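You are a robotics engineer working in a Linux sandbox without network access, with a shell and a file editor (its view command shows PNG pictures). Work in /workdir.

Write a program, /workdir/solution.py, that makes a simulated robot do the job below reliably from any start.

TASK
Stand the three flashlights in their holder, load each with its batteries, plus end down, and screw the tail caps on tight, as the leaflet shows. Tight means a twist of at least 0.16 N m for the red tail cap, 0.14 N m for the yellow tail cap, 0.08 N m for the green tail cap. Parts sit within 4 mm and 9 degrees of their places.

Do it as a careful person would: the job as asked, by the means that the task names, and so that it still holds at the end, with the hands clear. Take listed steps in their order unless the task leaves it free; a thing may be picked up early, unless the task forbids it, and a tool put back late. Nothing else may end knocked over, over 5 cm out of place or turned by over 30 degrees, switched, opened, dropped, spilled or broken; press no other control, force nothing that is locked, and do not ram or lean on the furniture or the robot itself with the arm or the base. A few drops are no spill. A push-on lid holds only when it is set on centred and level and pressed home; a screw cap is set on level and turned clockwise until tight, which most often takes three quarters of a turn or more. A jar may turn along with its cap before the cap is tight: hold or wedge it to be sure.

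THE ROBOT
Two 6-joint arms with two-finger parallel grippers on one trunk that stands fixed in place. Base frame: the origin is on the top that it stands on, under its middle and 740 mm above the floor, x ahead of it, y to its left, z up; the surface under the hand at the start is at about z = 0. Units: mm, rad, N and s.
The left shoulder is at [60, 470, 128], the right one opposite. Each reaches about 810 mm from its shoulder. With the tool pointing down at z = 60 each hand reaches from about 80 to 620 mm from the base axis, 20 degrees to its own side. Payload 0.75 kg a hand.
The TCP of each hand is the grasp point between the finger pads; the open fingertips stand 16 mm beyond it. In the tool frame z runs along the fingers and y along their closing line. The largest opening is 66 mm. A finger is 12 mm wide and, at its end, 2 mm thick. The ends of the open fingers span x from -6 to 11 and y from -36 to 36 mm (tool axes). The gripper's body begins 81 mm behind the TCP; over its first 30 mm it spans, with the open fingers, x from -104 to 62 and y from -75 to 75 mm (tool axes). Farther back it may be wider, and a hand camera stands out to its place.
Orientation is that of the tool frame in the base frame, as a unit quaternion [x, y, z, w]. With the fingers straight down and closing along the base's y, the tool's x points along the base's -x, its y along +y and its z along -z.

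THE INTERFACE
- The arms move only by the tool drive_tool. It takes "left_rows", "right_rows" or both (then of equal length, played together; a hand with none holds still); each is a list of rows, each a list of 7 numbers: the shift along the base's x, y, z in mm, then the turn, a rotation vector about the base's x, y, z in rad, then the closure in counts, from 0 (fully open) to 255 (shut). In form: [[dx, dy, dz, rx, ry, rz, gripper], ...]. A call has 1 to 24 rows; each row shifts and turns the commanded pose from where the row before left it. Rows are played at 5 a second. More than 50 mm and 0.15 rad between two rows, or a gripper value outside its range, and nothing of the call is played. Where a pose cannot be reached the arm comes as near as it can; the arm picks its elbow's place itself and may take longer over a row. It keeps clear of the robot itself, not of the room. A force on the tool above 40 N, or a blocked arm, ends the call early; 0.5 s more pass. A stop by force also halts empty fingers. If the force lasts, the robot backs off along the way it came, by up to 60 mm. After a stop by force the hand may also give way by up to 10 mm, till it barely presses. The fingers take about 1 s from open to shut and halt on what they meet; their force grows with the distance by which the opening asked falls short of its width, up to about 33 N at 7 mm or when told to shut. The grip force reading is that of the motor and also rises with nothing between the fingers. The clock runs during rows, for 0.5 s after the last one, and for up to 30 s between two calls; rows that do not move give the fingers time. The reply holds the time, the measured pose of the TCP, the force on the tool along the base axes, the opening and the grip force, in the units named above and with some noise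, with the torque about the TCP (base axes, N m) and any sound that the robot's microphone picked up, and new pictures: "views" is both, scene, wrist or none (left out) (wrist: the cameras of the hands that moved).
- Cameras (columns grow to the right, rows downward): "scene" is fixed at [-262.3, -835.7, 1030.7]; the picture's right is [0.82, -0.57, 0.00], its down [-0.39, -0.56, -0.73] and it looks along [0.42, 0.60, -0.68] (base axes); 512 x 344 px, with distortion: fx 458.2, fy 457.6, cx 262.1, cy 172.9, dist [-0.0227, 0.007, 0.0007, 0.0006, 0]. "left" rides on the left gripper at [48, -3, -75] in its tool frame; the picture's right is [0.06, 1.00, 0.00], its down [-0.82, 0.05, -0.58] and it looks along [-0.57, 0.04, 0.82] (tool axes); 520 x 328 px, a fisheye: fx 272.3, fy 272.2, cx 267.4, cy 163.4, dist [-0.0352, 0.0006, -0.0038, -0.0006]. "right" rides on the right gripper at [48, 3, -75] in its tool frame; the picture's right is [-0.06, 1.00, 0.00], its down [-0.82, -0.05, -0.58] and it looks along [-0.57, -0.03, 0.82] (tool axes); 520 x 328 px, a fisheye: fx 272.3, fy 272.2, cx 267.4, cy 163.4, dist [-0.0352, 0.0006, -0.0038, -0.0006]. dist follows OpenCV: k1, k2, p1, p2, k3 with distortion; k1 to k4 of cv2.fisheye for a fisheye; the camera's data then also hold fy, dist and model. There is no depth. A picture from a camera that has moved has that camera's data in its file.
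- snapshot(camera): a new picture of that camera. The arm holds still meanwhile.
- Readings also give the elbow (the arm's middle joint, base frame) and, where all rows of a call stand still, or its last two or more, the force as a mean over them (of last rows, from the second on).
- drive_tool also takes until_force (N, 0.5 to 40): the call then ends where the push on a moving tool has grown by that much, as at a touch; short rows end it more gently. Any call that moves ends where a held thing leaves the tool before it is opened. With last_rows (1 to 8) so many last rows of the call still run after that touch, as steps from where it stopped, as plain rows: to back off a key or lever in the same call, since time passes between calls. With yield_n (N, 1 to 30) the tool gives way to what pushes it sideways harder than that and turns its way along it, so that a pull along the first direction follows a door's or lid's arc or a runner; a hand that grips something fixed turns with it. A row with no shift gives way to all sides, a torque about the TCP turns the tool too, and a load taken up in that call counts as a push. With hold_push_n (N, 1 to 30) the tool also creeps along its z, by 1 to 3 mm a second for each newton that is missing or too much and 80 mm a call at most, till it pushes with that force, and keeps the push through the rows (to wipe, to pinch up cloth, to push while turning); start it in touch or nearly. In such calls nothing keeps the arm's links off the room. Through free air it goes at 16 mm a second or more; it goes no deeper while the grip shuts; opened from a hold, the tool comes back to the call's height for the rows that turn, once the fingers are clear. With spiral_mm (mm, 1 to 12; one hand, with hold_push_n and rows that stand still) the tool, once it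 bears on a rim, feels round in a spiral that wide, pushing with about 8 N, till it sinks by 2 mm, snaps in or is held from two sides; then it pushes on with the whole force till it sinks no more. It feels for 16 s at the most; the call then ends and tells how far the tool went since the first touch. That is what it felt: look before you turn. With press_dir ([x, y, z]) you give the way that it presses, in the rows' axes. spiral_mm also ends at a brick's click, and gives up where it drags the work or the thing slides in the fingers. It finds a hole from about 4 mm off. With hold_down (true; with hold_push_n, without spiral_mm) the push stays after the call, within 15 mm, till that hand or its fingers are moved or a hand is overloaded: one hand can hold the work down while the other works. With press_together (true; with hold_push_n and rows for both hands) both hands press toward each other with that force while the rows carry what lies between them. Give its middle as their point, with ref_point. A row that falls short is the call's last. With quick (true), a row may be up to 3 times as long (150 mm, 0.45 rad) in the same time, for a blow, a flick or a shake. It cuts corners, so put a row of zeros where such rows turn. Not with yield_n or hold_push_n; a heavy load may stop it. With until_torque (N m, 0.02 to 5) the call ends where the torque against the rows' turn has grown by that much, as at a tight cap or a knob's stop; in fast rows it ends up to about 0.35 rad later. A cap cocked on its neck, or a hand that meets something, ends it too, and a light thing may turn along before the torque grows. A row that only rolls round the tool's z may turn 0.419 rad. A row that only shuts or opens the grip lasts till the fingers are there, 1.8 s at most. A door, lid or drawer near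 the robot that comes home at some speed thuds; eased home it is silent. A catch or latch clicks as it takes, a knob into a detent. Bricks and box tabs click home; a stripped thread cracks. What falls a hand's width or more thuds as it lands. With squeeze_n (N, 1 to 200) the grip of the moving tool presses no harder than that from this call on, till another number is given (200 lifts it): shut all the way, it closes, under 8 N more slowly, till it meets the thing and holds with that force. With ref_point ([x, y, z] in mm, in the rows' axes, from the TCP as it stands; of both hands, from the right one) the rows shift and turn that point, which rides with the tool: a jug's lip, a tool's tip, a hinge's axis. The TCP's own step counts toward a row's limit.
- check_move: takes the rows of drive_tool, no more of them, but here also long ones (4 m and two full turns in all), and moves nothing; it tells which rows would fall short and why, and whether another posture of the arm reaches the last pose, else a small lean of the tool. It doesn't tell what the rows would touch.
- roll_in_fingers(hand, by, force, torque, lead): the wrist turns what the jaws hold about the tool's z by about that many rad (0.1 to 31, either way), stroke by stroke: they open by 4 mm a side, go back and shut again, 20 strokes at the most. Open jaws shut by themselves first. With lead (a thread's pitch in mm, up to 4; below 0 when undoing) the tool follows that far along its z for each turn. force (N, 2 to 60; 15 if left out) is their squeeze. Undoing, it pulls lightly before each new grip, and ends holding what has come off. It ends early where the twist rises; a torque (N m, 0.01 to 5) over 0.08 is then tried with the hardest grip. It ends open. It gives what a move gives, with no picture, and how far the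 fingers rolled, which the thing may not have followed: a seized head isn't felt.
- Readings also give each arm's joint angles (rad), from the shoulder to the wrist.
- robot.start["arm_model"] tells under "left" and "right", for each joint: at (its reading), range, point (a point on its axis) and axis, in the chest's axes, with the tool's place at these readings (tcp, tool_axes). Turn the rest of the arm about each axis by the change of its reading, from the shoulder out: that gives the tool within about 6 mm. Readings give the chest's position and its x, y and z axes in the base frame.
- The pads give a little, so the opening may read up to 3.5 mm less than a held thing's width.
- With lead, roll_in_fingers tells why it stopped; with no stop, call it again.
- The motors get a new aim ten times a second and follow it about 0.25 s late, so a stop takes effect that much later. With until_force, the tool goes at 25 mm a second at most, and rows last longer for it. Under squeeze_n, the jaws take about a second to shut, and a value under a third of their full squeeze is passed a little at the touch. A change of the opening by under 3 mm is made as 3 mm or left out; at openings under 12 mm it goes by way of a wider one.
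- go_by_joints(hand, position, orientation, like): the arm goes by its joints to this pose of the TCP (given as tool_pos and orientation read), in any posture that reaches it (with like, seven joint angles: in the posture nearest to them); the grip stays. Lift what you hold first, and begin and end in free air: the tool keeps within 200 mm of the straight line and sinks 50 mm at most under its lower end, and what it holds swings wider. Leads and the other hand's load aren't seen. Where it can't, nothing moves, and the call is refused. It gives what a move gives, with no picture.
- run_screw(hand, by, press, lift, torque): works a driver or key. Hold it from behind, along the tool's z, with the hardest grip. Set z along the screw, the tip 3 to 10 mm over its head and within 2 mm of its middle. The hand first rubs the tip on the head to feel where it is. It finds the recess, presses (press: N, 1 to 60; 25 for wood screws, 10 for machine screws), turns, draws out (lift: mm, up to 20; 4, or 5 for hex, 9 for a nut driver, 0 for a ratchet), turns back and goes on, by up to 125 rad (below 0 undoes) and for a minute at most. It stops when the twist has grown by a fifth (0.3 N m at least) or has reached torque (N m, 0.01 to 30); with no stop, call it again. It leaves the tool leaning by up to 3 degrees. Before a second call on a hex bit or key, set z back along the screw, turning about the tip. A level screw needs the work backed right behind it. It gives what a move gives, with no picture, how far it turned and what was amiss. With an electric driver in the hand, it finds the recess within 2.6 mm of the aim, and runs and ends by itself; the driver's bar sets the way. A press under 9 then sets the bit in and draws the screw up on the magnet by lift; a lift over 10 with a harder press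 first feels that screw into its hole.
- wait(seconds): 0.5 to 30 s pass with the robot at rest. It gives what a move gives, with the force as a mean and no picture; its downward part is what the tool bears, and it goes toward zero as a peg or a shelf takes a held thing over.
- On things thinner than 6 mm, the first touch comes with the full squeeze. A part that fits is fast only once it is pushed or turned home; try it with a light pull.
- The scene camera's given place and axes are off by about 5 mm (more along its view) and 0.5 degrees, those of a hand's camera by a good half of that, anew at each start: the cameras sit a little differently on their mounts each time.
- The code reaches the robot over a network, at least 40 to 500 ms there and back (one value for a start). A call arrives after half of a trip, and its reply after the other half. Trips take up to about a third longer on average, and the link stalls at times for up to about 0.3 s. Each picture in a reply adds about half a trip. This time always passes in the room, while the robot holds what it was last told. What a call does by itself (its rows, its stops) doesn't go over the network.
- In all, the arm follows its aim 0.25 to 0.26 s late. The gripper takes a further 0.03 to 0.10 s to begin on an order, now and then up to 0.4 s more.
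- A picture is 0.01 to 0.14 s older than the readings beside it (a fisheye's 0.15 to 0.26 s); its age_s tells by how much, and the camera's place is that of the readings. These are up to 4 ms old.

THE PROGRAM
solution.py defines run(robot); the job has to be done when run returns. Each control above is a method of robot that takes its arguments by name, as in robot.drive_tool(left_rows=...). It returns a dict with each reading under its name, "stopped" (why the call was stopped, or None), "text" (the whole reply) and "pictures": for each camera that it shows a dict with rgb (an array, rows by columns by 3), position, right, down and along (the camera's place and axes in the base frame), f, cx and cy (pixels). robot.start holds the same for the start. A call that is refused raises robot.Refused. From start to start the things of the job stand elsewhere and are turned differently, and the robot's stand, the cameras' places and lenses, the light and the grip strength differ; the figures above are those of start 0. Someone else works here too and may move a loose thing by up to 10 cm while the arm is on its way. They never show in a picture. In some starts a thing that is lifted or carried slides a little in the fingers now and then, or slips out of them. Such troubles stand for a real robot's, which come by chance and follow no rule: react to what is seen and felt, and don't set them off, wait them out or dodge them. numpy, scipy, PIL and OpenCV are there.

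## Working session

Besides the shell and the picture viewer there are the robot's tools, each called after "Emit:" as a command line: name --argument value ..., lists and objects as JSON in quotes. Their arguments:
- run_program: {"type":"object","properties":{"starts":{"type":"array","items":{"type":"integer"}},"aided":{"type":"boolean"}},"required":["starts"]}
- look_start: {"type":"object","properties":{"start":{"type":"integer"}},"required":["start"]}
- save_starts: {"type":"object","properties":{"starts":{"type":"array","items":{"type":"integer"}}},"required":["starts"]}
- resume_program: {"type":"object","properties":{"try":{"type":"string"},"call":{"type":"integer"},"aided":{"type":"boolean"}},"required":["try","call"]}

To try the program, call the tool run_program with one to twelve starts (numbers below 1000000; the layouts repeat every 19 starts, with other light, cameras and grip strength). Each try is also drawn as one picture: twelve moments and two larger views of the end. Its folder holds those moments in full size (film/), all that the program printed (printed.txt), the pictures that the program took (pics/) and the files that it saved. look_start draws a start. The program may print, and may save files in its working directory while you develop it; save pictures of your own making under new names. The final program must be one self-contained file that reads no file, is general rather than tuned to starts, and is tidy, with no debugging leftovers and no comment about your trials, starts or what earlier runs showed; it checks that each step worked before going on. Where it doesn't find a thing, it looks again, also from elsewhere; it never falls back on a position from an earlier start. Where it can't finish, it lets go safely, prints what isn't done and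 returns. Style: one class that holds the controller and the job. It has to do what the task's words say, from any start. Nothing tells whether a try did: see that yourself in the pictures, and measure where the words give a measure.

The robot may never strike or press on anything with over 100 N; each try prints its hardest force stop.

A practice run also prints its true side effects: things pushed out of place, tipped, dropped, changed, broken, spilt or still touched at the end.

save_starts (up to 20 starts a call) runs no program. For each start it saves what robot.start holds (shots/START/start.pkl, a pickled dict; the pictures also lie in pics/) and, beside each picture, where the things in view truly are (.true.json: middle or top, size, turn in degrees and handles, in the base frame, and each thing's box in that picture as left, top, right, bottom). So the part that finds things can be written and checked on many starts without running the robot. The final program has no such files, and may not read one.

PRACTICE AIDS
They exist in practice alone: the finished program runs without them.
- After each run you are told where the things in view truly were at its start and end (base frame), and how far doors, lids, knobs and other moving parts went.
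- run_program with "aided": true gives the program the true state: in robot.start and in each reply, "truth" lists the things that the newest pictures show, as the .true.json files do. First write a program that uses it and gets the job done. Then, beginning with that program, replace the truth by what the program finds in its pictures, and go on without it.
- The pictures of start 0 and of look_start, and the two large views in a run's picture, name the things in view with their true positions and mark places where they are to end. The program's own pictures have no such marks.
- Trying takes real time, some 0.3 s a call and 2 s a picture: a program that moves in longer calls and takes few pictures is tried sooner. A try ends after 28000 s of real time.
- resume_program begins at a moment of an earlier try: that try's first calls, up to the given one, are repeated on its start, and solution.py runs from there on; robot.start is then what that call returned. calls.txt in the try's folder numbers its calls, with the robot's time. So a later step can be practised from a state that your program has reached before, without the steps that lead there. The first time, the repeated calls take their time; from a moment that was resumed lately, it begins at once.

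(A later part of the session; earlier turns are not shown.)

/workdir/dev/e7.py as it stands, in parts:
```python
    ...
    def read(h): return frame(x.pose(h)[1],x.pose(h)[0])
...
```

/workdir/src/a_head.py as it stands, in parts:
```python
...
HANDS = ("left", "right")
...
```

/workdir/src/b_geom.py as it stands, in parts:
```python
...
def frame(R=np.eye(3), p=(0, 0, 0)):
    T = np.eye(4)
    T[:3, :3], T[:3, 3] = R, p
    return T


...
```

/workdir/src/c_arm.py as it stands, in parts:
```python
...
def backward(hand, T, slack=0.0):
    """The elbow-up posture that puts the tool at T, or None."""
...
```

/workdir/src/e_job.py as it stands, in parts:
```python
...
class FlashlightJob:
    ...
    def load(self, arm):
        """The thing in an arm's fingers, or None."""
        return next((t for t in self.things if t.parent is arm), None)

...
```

```bash
cd /workdir && cat src/f_plan.py src/g_steps.py dev/x2.py dev/rec.py dev/ov.py
```

```text
    # ------------------------------------------------------------ planning

    def goal_of(self, thing):
        """Where a thing is to be let go: in which base, at which poses, and how far above them it enters."""
        kit = thing.kit
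        if thing.kind == "light":
            return Bag(base=self.holder, entry=SOCKET_TOP - PLATE_TOP, tilts=(0,),
                       seats=[shift(kit.socket, SOCKET_Y, PLATE_TOP) @ spin(a) for a in circle(6)])
        entry, tilts = (17.0, (0.95, 1.1, 1.25, 1.4)) if thing.kind == "cell" else (4.0, (0,))
        return Bag(base=self.light_of(kit), entry=entry, tilts=tilts,
                   seats=[shift(0, 0, kit.height - entry) @ spin(a) for a in circle(24)])

    def light_of(self, kit):
        return next(t for t in self.things if t.kit is kit and t.kind == "light")

    def hover_height(self, thing):
        """How far above its grasp the hand waits, with the fingertips clear of the thing."""
        return {"light": 56.0, "cap": 40.0, "cell": thing.radius + 28}[thing.kind]

    def rate_picks(self, arm, thing, pose, grasps):
        world = self.world(arm, [thing], with_other=False)
        world.floor = -12.0
        return rate(arm.hand, [pose @ G for G in grasps], (0, self.hover_height(thing)), hand_balls(open_width(thing)), world)

    def rate_seats(self, arm, thing, goal, grasp):
        """How awkward each seat of a goal is for a thing held with this grasp."""
        poses = [self.pose(goal.base) @ seat @ grasp for seat in goal.seats]
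        world = self.world(arm, [thing] + [goal.base] * (thing.kind != "light"), with_other=False)
        world.floor = -12.0
        return rate(arm.hand, poses, (0, goal.entry + 16), hand_balls(grip_width(thing) + 14), world)

    def plan(self, thing, pose, goal, arms=None):
        """The best arm and grasp to take a thing from a pose to a goal, or None."""
        lying = abs(pose[2, 2]) < 0.5
        down = np.arctan2(-pose[2, 1], -pose[2, 0])
        spins = down + np.array([0, -0.25, 0.25]) if lying else circle(24)
        period = 4 if len(goal.seats) == 6 else 1
        best = Bag(cost=np.inf)
        for arm in arms or self.arms:
            for tilt, roll in [(tilt, roll) for tilt in goal.tilts for roll in ((0, np.pi) if tilt else (0,))]:
                grasps = [spin(a) @ grasp_pose(thing, tilt, roll) for a in spins]
                costs = self.rate_picks(arm, thing, pose, grasps) + 0.7 * (tilt - goal.tilts[len(goal.tilts) // 3])**2 + 1.5 * roll
                costs += 25 * (spins - down)**2 if lying else 0
                for n in range(period):
                    if np.isfinite(costs[n::period]).any():
                        costs[n::period] += self.rate_seats(arm, thing, goal, grasps[n]).min()
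                if costs.min() < best.cost:
                    best = Bag(cost=costs.min(), arm=arm, grasp=grasps[np.argmin(costs)], tilt=tilt, roll=roll)
        return best if np.isfinite(best.cost) else None

    def plan_relay(self, thing, goal):
        """A free spot on the table, as a goal, from which one of the arms can go on; with the plan to get there."""
        spots = map_points()[::3, ::3][ndimage.binary_erosion(self.bare, np.ones((7, 7)))[::3, ::3]]
        room = gaps(spots + 12 * UP, Bag(**{**vars(self.world(self.arms[0], [thing], False)), "floor": -99.0})) - thing.radius
        reach = np.array([np.linalg.norm((spots - SHOULDER[hand])[:, :2], axis=1) for hand in HANDS])
        order = np.argsort(reach.max(0) - 2 * np.minimum(room, 60))
        best = Bag(cost=np.inf)
        for n in order[room[order] > 18][:24]:
            standing = shift(*spots[n])
            stop = Bag(base=None, entry=0.0, tilts=(0, 0.25, 0.5, 0.75), seats=[standing @ spin(a) for a in circle(24)])
            second = self.plan(thing, standing, goal)
            first = second and self.plan(thing, self.pose(thing), stop)
            if first and first.cost + second.cost + ramp(room[n], 50, 15) < best.cost:
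                best = Bag(cost=first.cost + second.cost + ramp(room[n], 50, 15), plan=first, goal=stop)
        return best if np.isfinite(best.cost) else None

    # ------------------------------------------------------------ handling

    def set_opening(self, arm, width, **options):
        grip = int(round(255 * (1 - width / FULL_OPENING)))
        if grip != arm.grip:
            arm.grip = grip
            self.play(arm, [], still=2, **options)

    def miss(self, arm, goal, tip):
        """How far the tool's point tip is from where it is at the goal: sideways, and upward."""
        d = apply(self.pose(arm), tip) - apply(goal, tip)
        return np.hypot(d[0], d[1]), d[2]

    def steer(self, arm, goal, tip, sideways, upward=2.0, step=6.0):
        """Glides to a pose, and again until the point tip is within these distances of its place."""
        for _ in range(4):
            stopped = self.glide(arm, goal, step, tip, still=1)
            if stopped:
                raise Mishap(f"the {arm.hand} hand was stopped: {stopped}")
            off, high = self.miss(arm, goal, tip)
            if off < sideways and abs(high) < upward:
                break

    def arrive(self, arm, goal, heights):
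        """Travels to the first of these heights above a pose that the arm reaches with room around it."""
        world, on_tool = self.world(arm, with_other=False), self.on_tool(arm)
        postures = [q for q in (backward(arm.hand, shift(0, 0, z) @ goal) for z in heights) if q is not None]
        if not postures:
            raise Mishap(f"the {arm.hand} arm can't reach that far")
        self.travel(arm, next((q for q in postures if clearance(arm.hand, q, on_tool, world).min() > 20), postures[-1]))

    def pick(self, arm, thing, grasp):
        """Takes a thing from the table and lifts it."""
        def goal(height=0.0):
            return shift(0, 0, height) @ self.pose(thing) @ grasp

        hover, pads = self.hover_height(thing), np.array([4, 0, 12.0])
        self.set_opening(arm, open_width(thing))
        self.arrive(arm, goal(), hover + np.array([70, 45, 20, 0]))
        self.look(arm, thing)
        self.steer(arm, goal(hover), pads, 2.0, 4.0, 10.0)
        self.look(arm, thing)
        self.steer(arm, goal(8), pads, 1.5, 4.0)
        self.look(arm, thing)
        self.steer(arm, goal(), pads, 1.0, 1.0, 4.0)
        self.attach(thing, arm)
        self.set_opening(arm, 0)
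        if not -5 < self.opening(arm) - grip_width(thing) < 2:
            raise Mishap(f"the fingers did not close on the {thing.name}")
        self.centre_in_fingers(thing)
        self.rise(arm, 45, 8.0)
        self.look(arm, thing)

    def centre_in_fingers(self, thing):
        """Tells the filter that the closing fingers have brought a thing's axis midway between them."""
        about_pads = adjoint(inverse(thing.pose) @ shift(4, 0, 11))
        self.cov[thing.slot, thing.slot] += about_pads @ np.diag(np.array([0.6, 3, 0.6, 0.03, 0.03, 0.03])**2) @ about_pads.T
        axis, pinch = thing.pose[:3, 2], apply(inverse(thing.pose), np.array([4, 0, 11.0])) * UP
        pose = frame(Rotation.align_vectors(axis * [1, 0, 1], axis)[0].as_matrix() @ thing.pose[:3, :3])
        pose[:3, 3] = apply(thing.pose, pinch) * [1, 0, 1] - apply(pose, pinch)
        normal = np.cross(axis, [0, 1, 0])
        spread = np.diag([1e4, 0.3**2, 1e4, 10, 10, 10])
        spread[3:, 3:] -= (10 - 0.015**2) * np.outer(unit(normal), unit(normal))
        self.constrain(thing, thing.parent, pose, about_pads @ spread @ about_pads.T)

    def line_up(self, arm, thing, goal):
        """Carries a held thing to just above its goal. Returns the tool's pose for any height above the seat."""
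        costs = self.rate_seats(arm, thing, goal, inverse(thing.pose))
        if not np.isfinite(costs.min()):
            raise Mishap(f"the {thing.name} can't be brought to its place the way it is held")
        seat, watched = goal.seats[np.argmin(costs)], [thing] + [goal.base] * (goal.base is not None)

        def tool(height):
            return self.pose(goal.base) @ shift(0, 0, height) @ seat @ inverse(thing.pose)

        self.arrive(arm, tool(goal.entry), (40, 28, 16))
        self.look(arm, *watched)
        self.steer(arm, tool(goal.entry + 14), thing.pose[:3, 3], 2.0, 4.0)
        self.look(arm, *watched)
        if goal.base is not None:
            for attempt in range(4):
                self.steer(arm, tool(goal.entry + 5), thing.pose[:3, 3], 0.6, 2.5)
                self.look(arm, *watched)
                if self.miss(arm, tool(0), thing.pose[:3, 3])[0] < 0.8:
                    break
        return tool

    def let_go(self, arm, thing, base):
        self.attach(thing, base)
        self.cov[thing.slot, thing.slot] += np.diag(np.array([1.5, 1.5, 3, 0.03, 0.03, 0.03])**2)
        self.set_opening(arm, open_width(thing))

    def set_down(self, arm, thing, goal):
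        """Stands a held thing on the table."""
        tool = self.line_up(arm, thing, goal)
        self.steer(arm, tool(3), thing.pose[:3, 3], 3.0, 2.0)
        self.glide(arm, tool(-2), 2.5, thing.pose[:3, 3], still=1)
        self.let_go(arm, thing, None)
        self.rest_on_table(thing)
        self.rise(arm, self.hover_height(thing), 10.0)
        self.look(arm, thing)

    def fetch(self, thing):
        """Picks a thing up with an arm that can take it to its goal, by way of the table if need be."""
        goal = self.goal_of(thing)
        plan = self.plan(thing, self.pose(thing), goal)
        if plan is None:
            relay = self.plan_relay(thing, goal)
            if relay is None:
                raise Mishap(f"no way was found to handle the {thing.name}")
            self.pick(relay.plan.arm, thing, relay.plan.grasp)
            self.set_down(relay.plan.arm, thing, relay.goal)
            plan = self.plan(thing, self.pose(thing), goal)
        self.pick(plan.arm, thing, plan.grasp)
        return plan.arm, goal

    def stand_light(self, light):
        arm, goal = self.fetch(light)
        tool = self.line_up(arm, light, goal)
        self.glide(arm, tool(goal.entry - 7), 3.0, light.pose[:3, 3], still=1)
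        self.look(arm, light, self.holder)
        self.glide(arm, tool(-2), 4.0, light.pose[:3, 3], still=1)
        self.look(arm, light, self.holder)
        self.let_go(arm, light, self.holder)
        seat = max(goal.seats, key=lambda T: T[:3, 0] @ light.pose[:3, 0])
        self.constrain(light, self.holder, seat, np.diag(np.array([0.6, 0.6, 0.2, 0.003, 0.003, 0.03])**2))
        self.rise(arm, self.hover_height(light), 10.0)
        self.look(arm, light)
        light.done = True

    def load_cell(self, cell):
        arm, goal = self.fetch(cell)
        tool = self.line_up(arm, cell, goal)
        self.glide(arm, tool(goal.entry - 6), 3.0, cell.pose[:3, 3], still=1)
        self.look(arm, cell, goal.base)
        self.glide(arm, tool(0), 4.0, cell.pose[:3, 3], still=1)
        self.look(arm, cell, goal.base)
        self.let_go(arm, cell, goal.base)
        cell.done, cell.pose = True, shift(0, 0, 40)
        self.rise(arm, 50, 10.0)
        self.look(arm, goal.base)
def run(robot):
    j=Dev(Rec(robot))
    try:
        j.survey()
        for k in (2,0,1): j.stand_light(j.light_of(KITS[k]))
        for t in j.things:
            if t.kind=='cell': j.load_cell(t)
    except Mishap as e: print('Mishap',e)
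    finally: j.finish()
import pickle, time, traceback
np.set_printoptions(suppress=True,linewidth=200,precision=2)
class Rec:
    def __init__(s,robot): s.r=robot; s.start=robot.start; s.Refused=robot.Refused; s.log=[('start',{},robot.start)]
    def __getattr__(s,n):
        def f(**k):
            r=getattr(s.r,n)(**k); s.log.append((n,k,r)); return r
        return f
    def save(s): pickle.dump(s.log,open('log.pkl','wb'))
def tname(t): return {'D':'d cell','C':'c cell','AA':'penlight cell'}[t.kit.cell] if t.kind=='cell' else 'flashlight holder' if t.kind=='holder' else t.name
class Dev(FlashlightJob):
    n=0; notes=[]; goal=None; lines=[]
    def say(s,*a): s.lines.append(' '.join(map(str,a)))
    def order(s,c,**k):
        r=super().order(c,**k)
        if r.get('stopped') or 'sound' in r: s.say('  STOP',len(s.robot.log),r.get('stopped'),r.get('sound'))
        return r
    def measure(s,view,thing,extra=0.0):
        r=super().measure(view,thing,extra)
        if r: s.notes.append(f"{thing.name[0]}{thing.kind[0] if thing.kind!='cell' else thing.name[-1]}{'+' if np.ndim(extra) else ''}{r.support:.2f}/{r.surprise:.0f}")
        return r
    def true(s,t):
        c=middle(t,s.pose(t)); L=[x for x in s.robot.log[-1][2].get('truth',[]) if x['name']==tname(t)]
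        return min(L,key=lambda x:np.linalg.norm(c-x['centre'])) if L else None
    def snap(s,arm):
        s.view=super().snap(arm); return s.view
    def look(s,arm,*wanted):
        s.notes=[]
        try: return super().look(arm,*wanted)
        finally:
            v=s.view; s.n+=1; f=2; im=cv2.resize(v.picture['rgb'],None,fx=f,fy=f,interpolation=cv2.INTER_CUBIC)
            for t,T in s.bodies(v):
                if t.kind=='cell' and t.done: continue
                for u in contour(v,t,T,s.bodies(v,t)).uv: cv2.circle(im,tuple(np.round(((u+0.5)*f-0.5)*16).astype(int)),12,(0,255,255),-1,cv2.LINE_AA,4)
            cv2.putText(im,str(s.n),(10,640),0,1.2,(255,255,255),2); cv2.imwrite(f'o{s.n:03d}.jpg',im[...,::-1])
            txt=''; W=[w for w in wanted if s.is_known(w)]
            if len(W)==2:
                a,b=W; T,H=s.relative(a,b); R=s.pose(b)[:3,:3]
                seat=np.array([a.kit.socket,SOCKET_Y,PLATE_TOP]) if b is s.holder else UP*a.kit.height
                txt=f'tip {R@(T[:3,3]-seat)} sd {np.sqrt(np.diag(H@s.cov@H.T))[:3]} lean {(R@T[:3,2])[:2]*57.3}'
                ta,tb=s.true(a),s.true(b)
                if ta and tb: txt+=f" err {middle(a,s.pose(a))-middle(b,s.pose(b))-np.subtract(ta['centre'],tb['centre'])} tilt {ta['tilt']}"
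            elif len(W)==1:
                a=W[0]; T=s.relative(a,arm)[0]; txt=f'in tool {T[:3,3]} {T[:3,2]} op {s.opening(arm)}'; ta=s.true(a)
                if ta: txt+=f" err {middle(a,s.pose(a))-ta['centre']} tilt {ta['tilt']}"
            s.say(f' {s.n} c{len(s.robot.log)-1} {arm.hand[0]}',txt,'F',s.reading[arm.hand+'_contact_force'],' '.join(s.notes))
    def pick(s,arm,t,g): s.say('PICK',t.name,arm.hand,round(s.reading['time'])); super().pick(arm,t,g)
    def line_up(s,arm,t,g): s.say('LINE',t.name); return super().line_up(arm,t,g)
    def finish(s): open('notes.txt','w').write('\n'.join(s.lines)+'\n'); s.robot.save()
np.set_printoptions(precision=1)
import sys,cv2,numpy as np
run=sys.argv[1]; ims=[cv2.imread(f'/workdir/runs/{run}/o{int(n):03d}.jpg') for n in sys.argv[2:]]
cols=1 if len(ims)==1 else 2 if len(ims)<=6 else 3; f=1 if len(ims)<=2 else 0.8 if len(ims)<=4 else 0.62
ims=[cv2.resize(i,None,fx=f,fy=f,interpolation=cv2.INTER_AREA) for i in ims]
while len(ims)%cols: ims.append(ims[0]*0)
cv2.imwrite('/workdir/v/a.png',np.vstack([np.hstack(ims[i:i+cols]) for i in range(0,len(ims),cols)]))
```

```bash
cd /workdir && ls runs/014_start7 | tail -20; tail -8 runs/014_start7/notes.txt | cut -c1-330; tail -6 runs/014_start9/notes.txt | cut -c1-330; python dev/ov.py 014_start7 42 43
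```

```text
o027.jpg
o028.jpg
o029.jpg
o030.jpg
o031.jpg
o032.jpg
o033.jpg
o034.jpg
o035.jpg
o036.jpg
o037.jpg
o038.jpg
o039.jpg
o040.jpg
o041.jpg
o042.jpg
o043.jpg
pics
printed.txt
solution.py
 38 c154 l in tool [  4.1  -4.1 228. ] [-0.  0. -1.] op 60.5 err [-1.8 -2.5  0.2] tilt 0 F [-3.8, 13.4, -7.6] hh0.83/0 rl0.85/3 rc1.00/0 yc0.78/1 C20.38/1 C2+0.38/0 gc1.00/1 yl0.63/1 yl+0.65/0
PICK D cell 1 left 265
 39 c157 l in tool [ -4.3  -7.  131.1] [-1.   0.  -0.3] op 49.7 err [-3.5 -1.4 -0.5] tilt 90 F [5.6, -5.6, 0.6] hh0.86/1 D20.69/2 gl0.61/0 gl+0.70/1 A10.62/0 A1+0.68/0 A20.75/1 D10.73/1
 40 c161 l in tool [18.6  0.4 61. ] [-0.9  0.  -0.3] op 49.7 err [-3.6 -1.5 -0.5] tilt 90 F [-4.5, 3.9, -0.3] hh0.81/2 D20.65/2 D2+0.47/0 A10.55/1 A1+0.45/0 A20.53/0 A2+0.58/0 D10.65/0 D1+0.68/0
 41 c164 l in tool [30.6  0.3 26.8] [-0.9 -0.  -0.3] op 49.7 err [-3.5 -1.5 -0.5] tilt 90 F [4.7, -4.1, -2.1] D20.60/1 D2+0.55/1 A10.50/1 A1+0.48/0 A20.48/0 A2+0.64/0 D10.57/0 D1+0.59/0
 42 c168 l in tool [31.8 -0.1 18.5] [-0.9  0.  -0.3] op 32.4 err [-4.2 -1.8 -0.8] tilt 90 F [-0.5, 0.7, -6.4] hh0.68/1 D20.58/1 D2+0.50/0 A10.56/0 A1+0.43/0 A20.63/1 D10.54/1 D1+0.53/0
LINE D cell 1
 43 c171 l tip [ 0.  -2.4 26.9] sd [1.2 1.3 2.1] lean [-0.5 -1.4] err [ 2.7  0.6 -3.6] tilt 178 F [0.8, 13.4, -4.4] yl0.35/2 yl+0.39/1 D10.32/0 D1+0.28/4
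 44 c173 l in tool [ 12.  -10.1 127.3] [-1.   0.  -0.2] op 49.5 err [ 1.1  0.5 -0.6] tilt 90 F [3.8, -5.9, -0.1] hh0.87/0 rl0.60/0 rl+0.56/0 rc0.96/0 D20.77/1 A10.68/1 A20.82/1 D10.80/1
 45 c176 l in tool [27.2  0.7 56.6] [-1.  -0.  -0.2] op 49.5 err [ 1.2  0.5 -0.6] tilt 90 F [-3.8, 4.0, -0.7] rc1.00/0 D20.67/2 A10.64/0 A1+0.40/1 A20.68/1 D10.74/0
 46 c179 l in tool [33.2  0.3 20.6] [-1.  -0.  -0.2] op 49.5 err [ 1.2  0.4 -0.6] tilt 90 F [-3.3, 3.9, 1.4] rc0.98/0 D20.61/3 D2+0.67/0 A10.53/6 A1+0.52/0 A20.71/0 D10.65/1
 47 c183 l in tool [33.8 -0.  13.5] [-1.   0.  -0.2] op 32.2 err [ 1.2  1.2 -0.7] tilt 90 F [-0.6, 1.2, -5.7] rc1.00/0 D20.66/0 A10.59/0 A1+0.39/1 A20.68/1 D10.58/2 D1+0.58/0
LINE D cell 1
 48 c186 l tip [ 1.1 -2.9 28. ] sd [1.  0.5 0.6] lean [ 1.9 -2. ] err [ 0.   0.1 -1.5] tilt 177 F [-10.2, 10.2, -2.6] yl0.71/1 D10.35/0 D1+0.36/0
```

View /workdir/v/a.png

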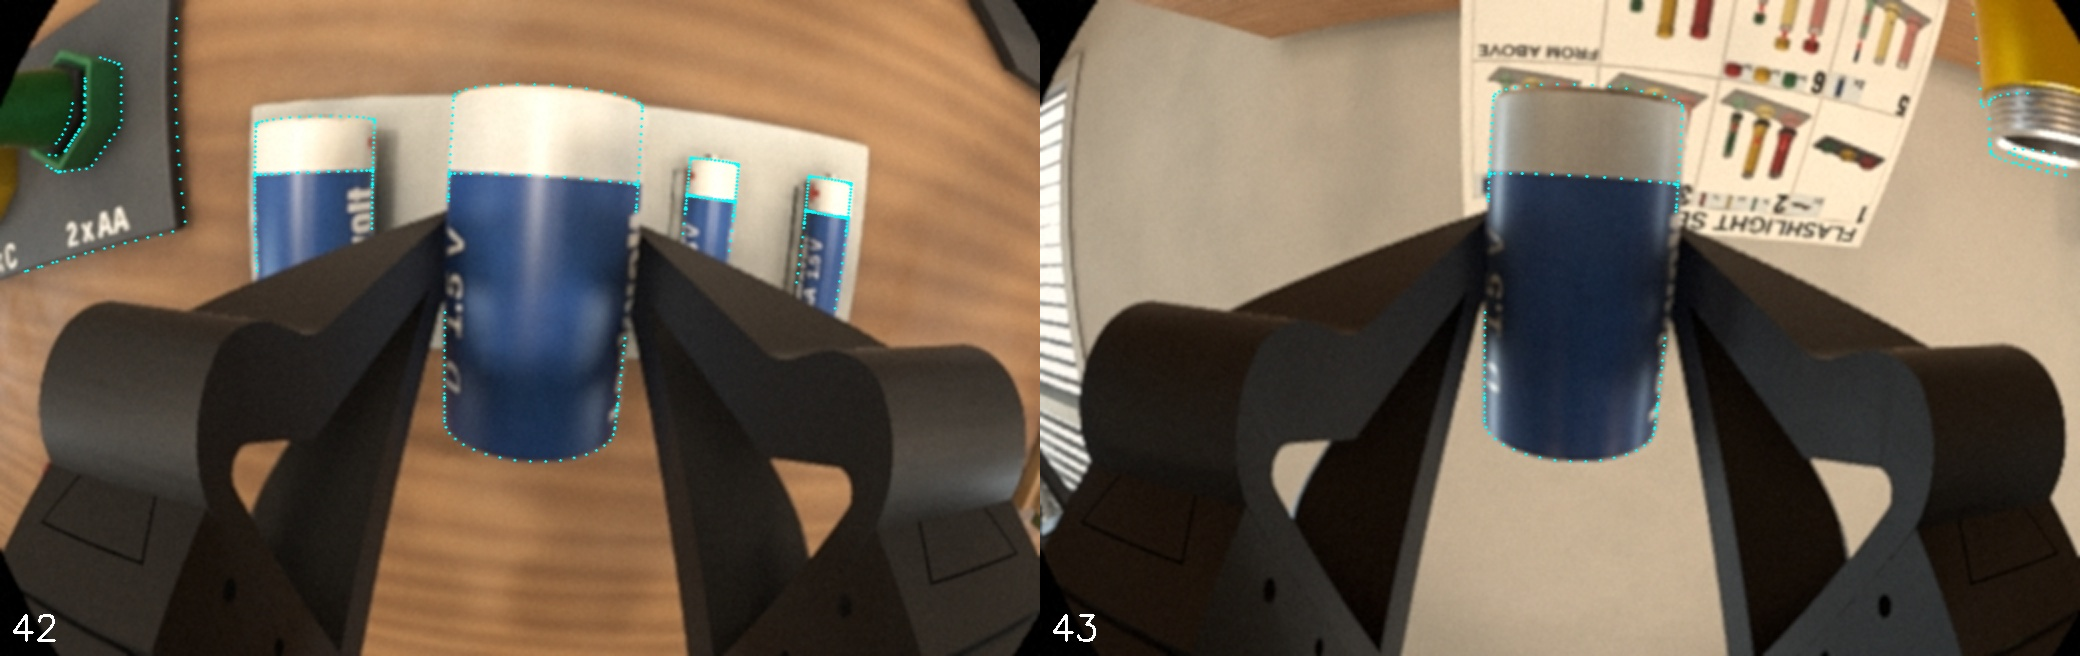

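```bash
cd /workdir && cat dev/lib.py dev/sv.py | head -70; cat > dev/j2.py <<'E'
import sys,pickle
exec(open('/workdir/dev/lib.py').read())
np.set_printoptions(suppress=True,linewidth=220,precision=1,floatmode='fixed',sign=' ')
log=pickle.load(open(f'/workdir/runs/{sys.argv[1]}/log.pkl','rb'))
a,b=int(sys.argv[2]),int(sys.argv[3])
def tool(r,h): return frame(Rotation.from_quat(r[h+'_orientation']).as_matrix(),r[h+'_tool_pos'])
cmd={h:tool(log[0][2],h) for h in HANDS}; lastq={h:backward(h,cmd[h],.5) for h in HANDS}; lastc=dict(lastq); lastp={h:cmd[h][:3,3] for h in HANDS}
for i,(n,k,r) in enumerate(log):
    if n!='drive_tool': continue
    for h in HANDS:
        if h+'_rows' in k:
            for row in k[h+'_rows']:
                cmd[h]=frame(Rotation.from_rotvec(row[3:6]).as_matrix()@cmd[h][:3,:3],cmd[h][:3,3]+row[:3])
            q=backward(h,tool(r,h),.5); c=backward(h,cmd[h],.5)
            if a<=i<=b: print(i,h[0],len(k[h+'_rows']),'dp',np.array(r[h+'_tool_pos'])-lastp[h],'dq',1000*(q-lastq[h]),'lag',1000*(c-q))
            lastq[h]=q; lastc[h]=c; lastp[h]=np.array(r[h+'_tool_pos'])
E
python dev/j2.py 014_start7 125 171
```

```text
import sys,pickle,json,glob,time
exec(''.join(open('/workdir/src/'+f).read() for f in sorted(__import__('os').listdir('/workdir/src')) if f.endswith('.py')))
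np.set_printoptions(suppress=True,linewidth=200,precision=2)
def show(ims,name='v/a.png',cols=2,f=1.5):
    ims=[cv2.resize(np.ascontiguousarray(i),None,fx=f,fy=f,interpolation=cv2.INTER_CUBIC) for i in ims]
    h=max(i.shape[0] for i in ims); w=max(i.shape[1] for i in ims)
    ims=[np.pad(i,((0,h-i.shape[0]),(0,w-i.shape[1]),(0,0))) for i in ims]
    while len(ims)%cols: ims.append(ims[0]*0)
    cv2.imwrite(name,np.vstack([np.hstack(ims[i:i+cols]) for i in range(0,len(ims),cols)])[...,::-1])
from lib import *
class Replay:
    def __init__(s,run): s.L=pickle.load(open(f'/workdir/runs/{run}/log.pkl','rb')); s.start=s.L[0][2]; s.i=0
    def __getattr__(s,n):
        def f(**k): s.i+=1; assert s.L[s.i][0]==n,(s.i,n,s.L[s.i][0]); return s.L[s.i][2]
        return f
def survey_views(run):
    r=Replay(run); j=FlashlightJob(r); V=[]; tr=list(r.start.get('truth',[]))
    while r.i+1<len(r.L) and len(V)<14:
        n,k,rep=r.L[r.i+1]
        if n=='snapshot': V.append(j.snap(j.arms[k['camera']=='right'])); tr+=rep.get('truth',[])
        else: j.order(n)
    T={(t['name'],tuple(t['centre'])):t for t in tr}
    return j,V,list(T.values())
def tname(t): return {'D':'d cell','C':'c cell','AA':'penlight cell'}[t.kit.cell] if t.kind=='cell' else 'flashlight holder' if t.kind=='holder' else t.name
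def report(j,T):
    A=[];B=[];N=[]
    for t in j.things:
        if t.pose is None: print('  MISSING',t.name); continue
        c=middle(t,j.pose(t)); g=min((x for x in T if x['name']==tname(t)),key=lambda x:np.linalg.norm(c-x['centre'])); A.append(c); B.append(g['centre']); N.append((t,g))
    A=np.array(A);B=np.array(B); a=A[:,:2]-A[:,:2].mean(0); b=B[:,:2]-B[:,:2].mean(0); th=np.arctan2((a[:,0]*b[:,1]-a[:,1]*b[:,0]).sum(),(a*b).sum())
    res=np.linalg.norm(a@turn(2,th)[:2,:2].T-b,axis=1)
    yaw=[]
    for t,g in N:
        P=j.pose(t); y=np.degrees(np.arctan2(P[1,0],P[0,0]))
        if t.kind=='holder': yaw.append((y-g['yaw']+180)%360-180)
        if t.kind=='light': yaw.append((y-g['yaw']+30)%60-30)
        if t.kind=='cell': yaw.append((np.degrees(np.arctan2(P[1,2],P[0,2]))-g['yaw']-90+180)%360-180)
    print('  err',np.linalg.norm(A-B,axis=1).round().astype(int),'res',res.round(1),'yaw',np.round(yaw).astype(int))
def overlay(j,v,f=1.0):
    im=v.picture['rgb'].copy() if f==1 else cv2.resize(v.picture['rgb'],None,fx=f,fy=f,interpolation=cv2.INTER_CUBIC)
    for t,T in j.bodies(v):
        e=contour(v,t,T,j.bodies(v,t))
        for u in e.uv: cv2.circle(im,tuple(np.round(((u+0.5)*f-0.5)*16).astype(int)),8,(0,255,255),-1,cv2.LINE_AA,4)
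    return im
if __name__=='__main__':
    maps=[]
    for run in sys.argv[1:]:
        t0=time.time(); j,V,T=survey_views(run); m0=[a.camera.pose.copy() for a in j.arms]
        for a in j.arms: j.calibrate_mount(a,V)
        print(run,[(inverse(m)@a.camera.pose)[:3,3] for m,a in zip(m0,j.arms)])
        for t in sorted(j.things,key=lambda t:['holder','light','cap','cell'].index(t.kind)): j.find(t,V)
        report(j,T); print('  ',[(a.error[:6]*1e3).round() for a in j.arms],round(time.time()-t0))
        j.map_obstacles(V); im=np.stack([j.taken*255,j.bare*160,j.bare*0],-1).astype(np.uint8)[::-1,::-1].copy()
        for t in T:
            if 'leaflet' in t['name']:
                pts=np.array(t['centre'][:2])+np.array([(-210,-96),(210,-96),(210,96),(-210,96)])@turn(2,np.radians(t['yaw']))[:2,:2].T
                cv2.polylines(im,[np.array([(159-(p[1]+800)/10,99-(p[0]+200)/10) for p in pts]).astype(np.int32)],True,(0,0,255))
        maps.append(im)
        show([overlay(j,v) for v in V],f'v/sv_{run}.png',4,1)
    show(maps,'v/m%s.png'%sys.argv[1][-2:],3,3)
125 l 4 dp [  0.1  -0.2 -10.2] dq [ -0.5   6.9  27.8   0.4 -34.7  -0.5] lag [-10.2   9.5  14.7  19.0 -19.6 -12.6]
126 l 2 dp [ 0.3  0.9  1.2] dq [ 4.7 -1.0 -3.2 -2.3  3.6  9.3] lag [-11.7  10.9  -1.5  21.2 -12.6 -18.7]
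127 l 2 dp [ 0.5  0.0  0.1] dq [-0.9  1.6 -1.9  2.1  0.5 -3.2] lag [-10.9   9.2   0.4  19.1 -13.1 -15.5]
128 l 6 dp [  1.9   1.3  45.1] dq [   5.8  -19.4 -132.6   -0.7  143.6    8.0] lag [-16.6 -19.1  -2.4  19.5  -4.4 -22.6]
130 r 18 dp [  30.7 -393.0  149.5] dq [-1231.5  -658.1   200.6    11.3   318.7   347.1] lag [ 28.0 -26.1  38.8 -22.6 -13.8  28.9]
131 l 23 dp [-121.5 -419.5   14.2] dq [ -974.6   992.9 -1489.7    15.5   517.3  -370.2] lag [ -6.0   8.6 -23.5  12.1  15.4  -1.5]
133 l 5 dp [  3.5   3.8 -28.9] dq [   9.4 -100.0  288.5   -6.6 -172.3   19.2] lag [ -3.8 -40.0  -1.7  12.3   3.3  -0.5]
134 l 3 dp [  0.7   0.7  13.9] dq [  2.6  -0.6 -47.2  -1.8  29.4   1.6] lag [ -4.5 -41.3   2.4  16.1  -3.5   2.1]
135 l 2 dp [ 0.4  1.0 -8.5] dq [  0.7 -18.4  62.7   1.0 -40.1   1.2] lag [ -3.3 -36.9  -5.2  15.0   2.7   1.8]
137 l 3 dp [ 0.6 -0.7 -6.1] dq [  0.2  -6.8  33.2   1.0 -27.9   1.5] lag [ -6.1 -46.3  14.6  16.6  -9.2  -3.0]
138 l 2 dp [-0.3  0.6 -1.5] dq [ -0.2  -6.6  16.8  -0.1 -10.2  -0.9] lag [ -6.7 -44.9   9.9  16.8  -5.9  -3.0]
140 l 2 dp [-0.4 -0.8 -0.7] dq [-2.8  0.9  1.0  4.2 -3.4 -0.3] lag [-7.6 -8.2 -0.9 16.4  2.5 -4.9]
141 l 2 dp [-1.3  1.6  2.0] dq [-2.1 -4.1  0.5  1.7  7.8  0.4] lag [ -6.6 -43.5   0.4  14.7  -2.7  -6.3]
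142 l 2 dp [ 0.7 -2.2  3.0] dq [ -1.4   6.5 -21.6   4.0   5.0  -1.6] lag [-5.7 -2.5  2.3 10.8 -0.8 -4.9]
143 l 2 dp [-1.4  1.1 -5.3] dq [ -0.5  -4.5  25.9  -4.0 -11.3   0.2] lag [ -4.6 -48.5  18.0  11.9 -10.8  -4.6]
145 l 2 dp [ 0.4 -0.9  2.6] dq [  0.3   2.8 -13.9  -0.2   5.4   0.8] lag [-5.2 -8.3 11.6 15.4 -7.6 -4.7]
146 l 2 dp [ 0.4  0.6 -2.7] dq [  0.6  -8.6  24.6   1.1 -17.4  -1.3] lag [ -3.3 -44.4   6.8  14.3  -0.8  -1.2]
148 l 5 dp [-0.1  1.5 -7.1] dq [  0.2 -22.3  63.4   0.7 -45.4   0.1] lag [ -4.4 -35.5   2.0  15.3  -0.4  -2.8]
150 l 6 dp [  0.2   0.3 -14.8] dq [  0.6 -15.9  77.5  -0.7 -64.4  -1.2] lag [ -3.8 -26.2  -8.7  14.8   5.9  -2.5]
152 l 2 dp [ 0.3  0.6  0.8] dq [ 0.3  2.3 -6.6  1.7  8.4  0.9] lag [ -4.1 -28.5  -2.1  13.1  -2.6  -3.4]
153 l 6 dp [-0.4 -1.7 53.3] dq [  -0.8  114.5 -388.9    2.5  280.0    7.7] lag [-3.3 -2.0  7.0 13.4 -7.4 -4.0]
155 l 2 dp [ 0.7 -0.1  0.1] dq [ 0.1  3.4 -6.5  3.1  2.9  1.5] lag [ -3.5  -5.3  13.5  10.3 -10.3  -5.5]
156 l 18 dp [ 34.4 264.6 -89.5] dq [ 522.9 -716.2 1418.9 -225.0 -487.4 -625.3] lag [ 1.7 -5.6 -1.3 -4.2 -5.1 -5.6]
158 l 9 dp [  2.1  -3.1 -77.5] dq [   7.0  133.7  119.3  -23.8 -227.5   40.9] lag [-2.8 30.1 -7.7 -4.6 -2.3  2.1]
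159 l 2 dp [-1.5 -0.9  0.9] dq [-5.2 -1.0 -1.7 -0.2  5.2  0.4] lag [ -2.8  24.5 -20.0  -6.4   2.6   1.7]
160 l 2 dp [ 1.7 -2.2  1.7] dq [  0.2   4.9 -13.1  -2.4   8.3  -0.0] lag [ -0.5  27.7 -16.9  -4.6   0.4   3.2]
162 l 8 dp [  1.0  -0.5 -34.8] dq [   1.7   65.7   46.0   -9.6 -116.6   24.3] lag [ 0.1 29.5 -6.9 -5.0 -2.9  8.9]
163 l 2 dp [-0.7  1.1 -1.0] dq [ 0.8 -1.2  6.0  0.1 -4.5  3.6] lag [ 0.4 -6.5 -2.9 -5.5 -5.9  8.4]
165 l 4 dp [-1.2  0.8 -9.1] dq [  2.5  16.2  15.5  -8.5 -30.2  12.1] lag [-2.5 28.7 -6.0  0.7 -4.4  3.1]
166 l 2 dp [-0.3  0.1 -0.4] dq [-1.2  0.9  0.5  1.3 -0.2 -1.8] lag [-1.3 27.8 -6.4 -0.5 -4.2  4.9]
167 l 6 dp [  0.5   0.3  43.8] dq [  2.3 -87.8 -53.9  10.3 138.5 -23.6] lag [ -3.6 -11.6 -15.1   5.3   1.5 -10.1]
169 l 16 dp [  80.9 -175.6  133.3] dq [-457.2  285.5 -789.2  801.8  237.1 -428.3] lag [ -1.3  13.2 -26.6   6.5  16.4 -10.7]
170 l 16 dp [-121.6 -177.3   46.7] dq [-422.1  400.5 -500.4  649.6   16.6 -393.2] lag [ -0.2  16.3 -46.9  -0.3  12.3   6.2]
```

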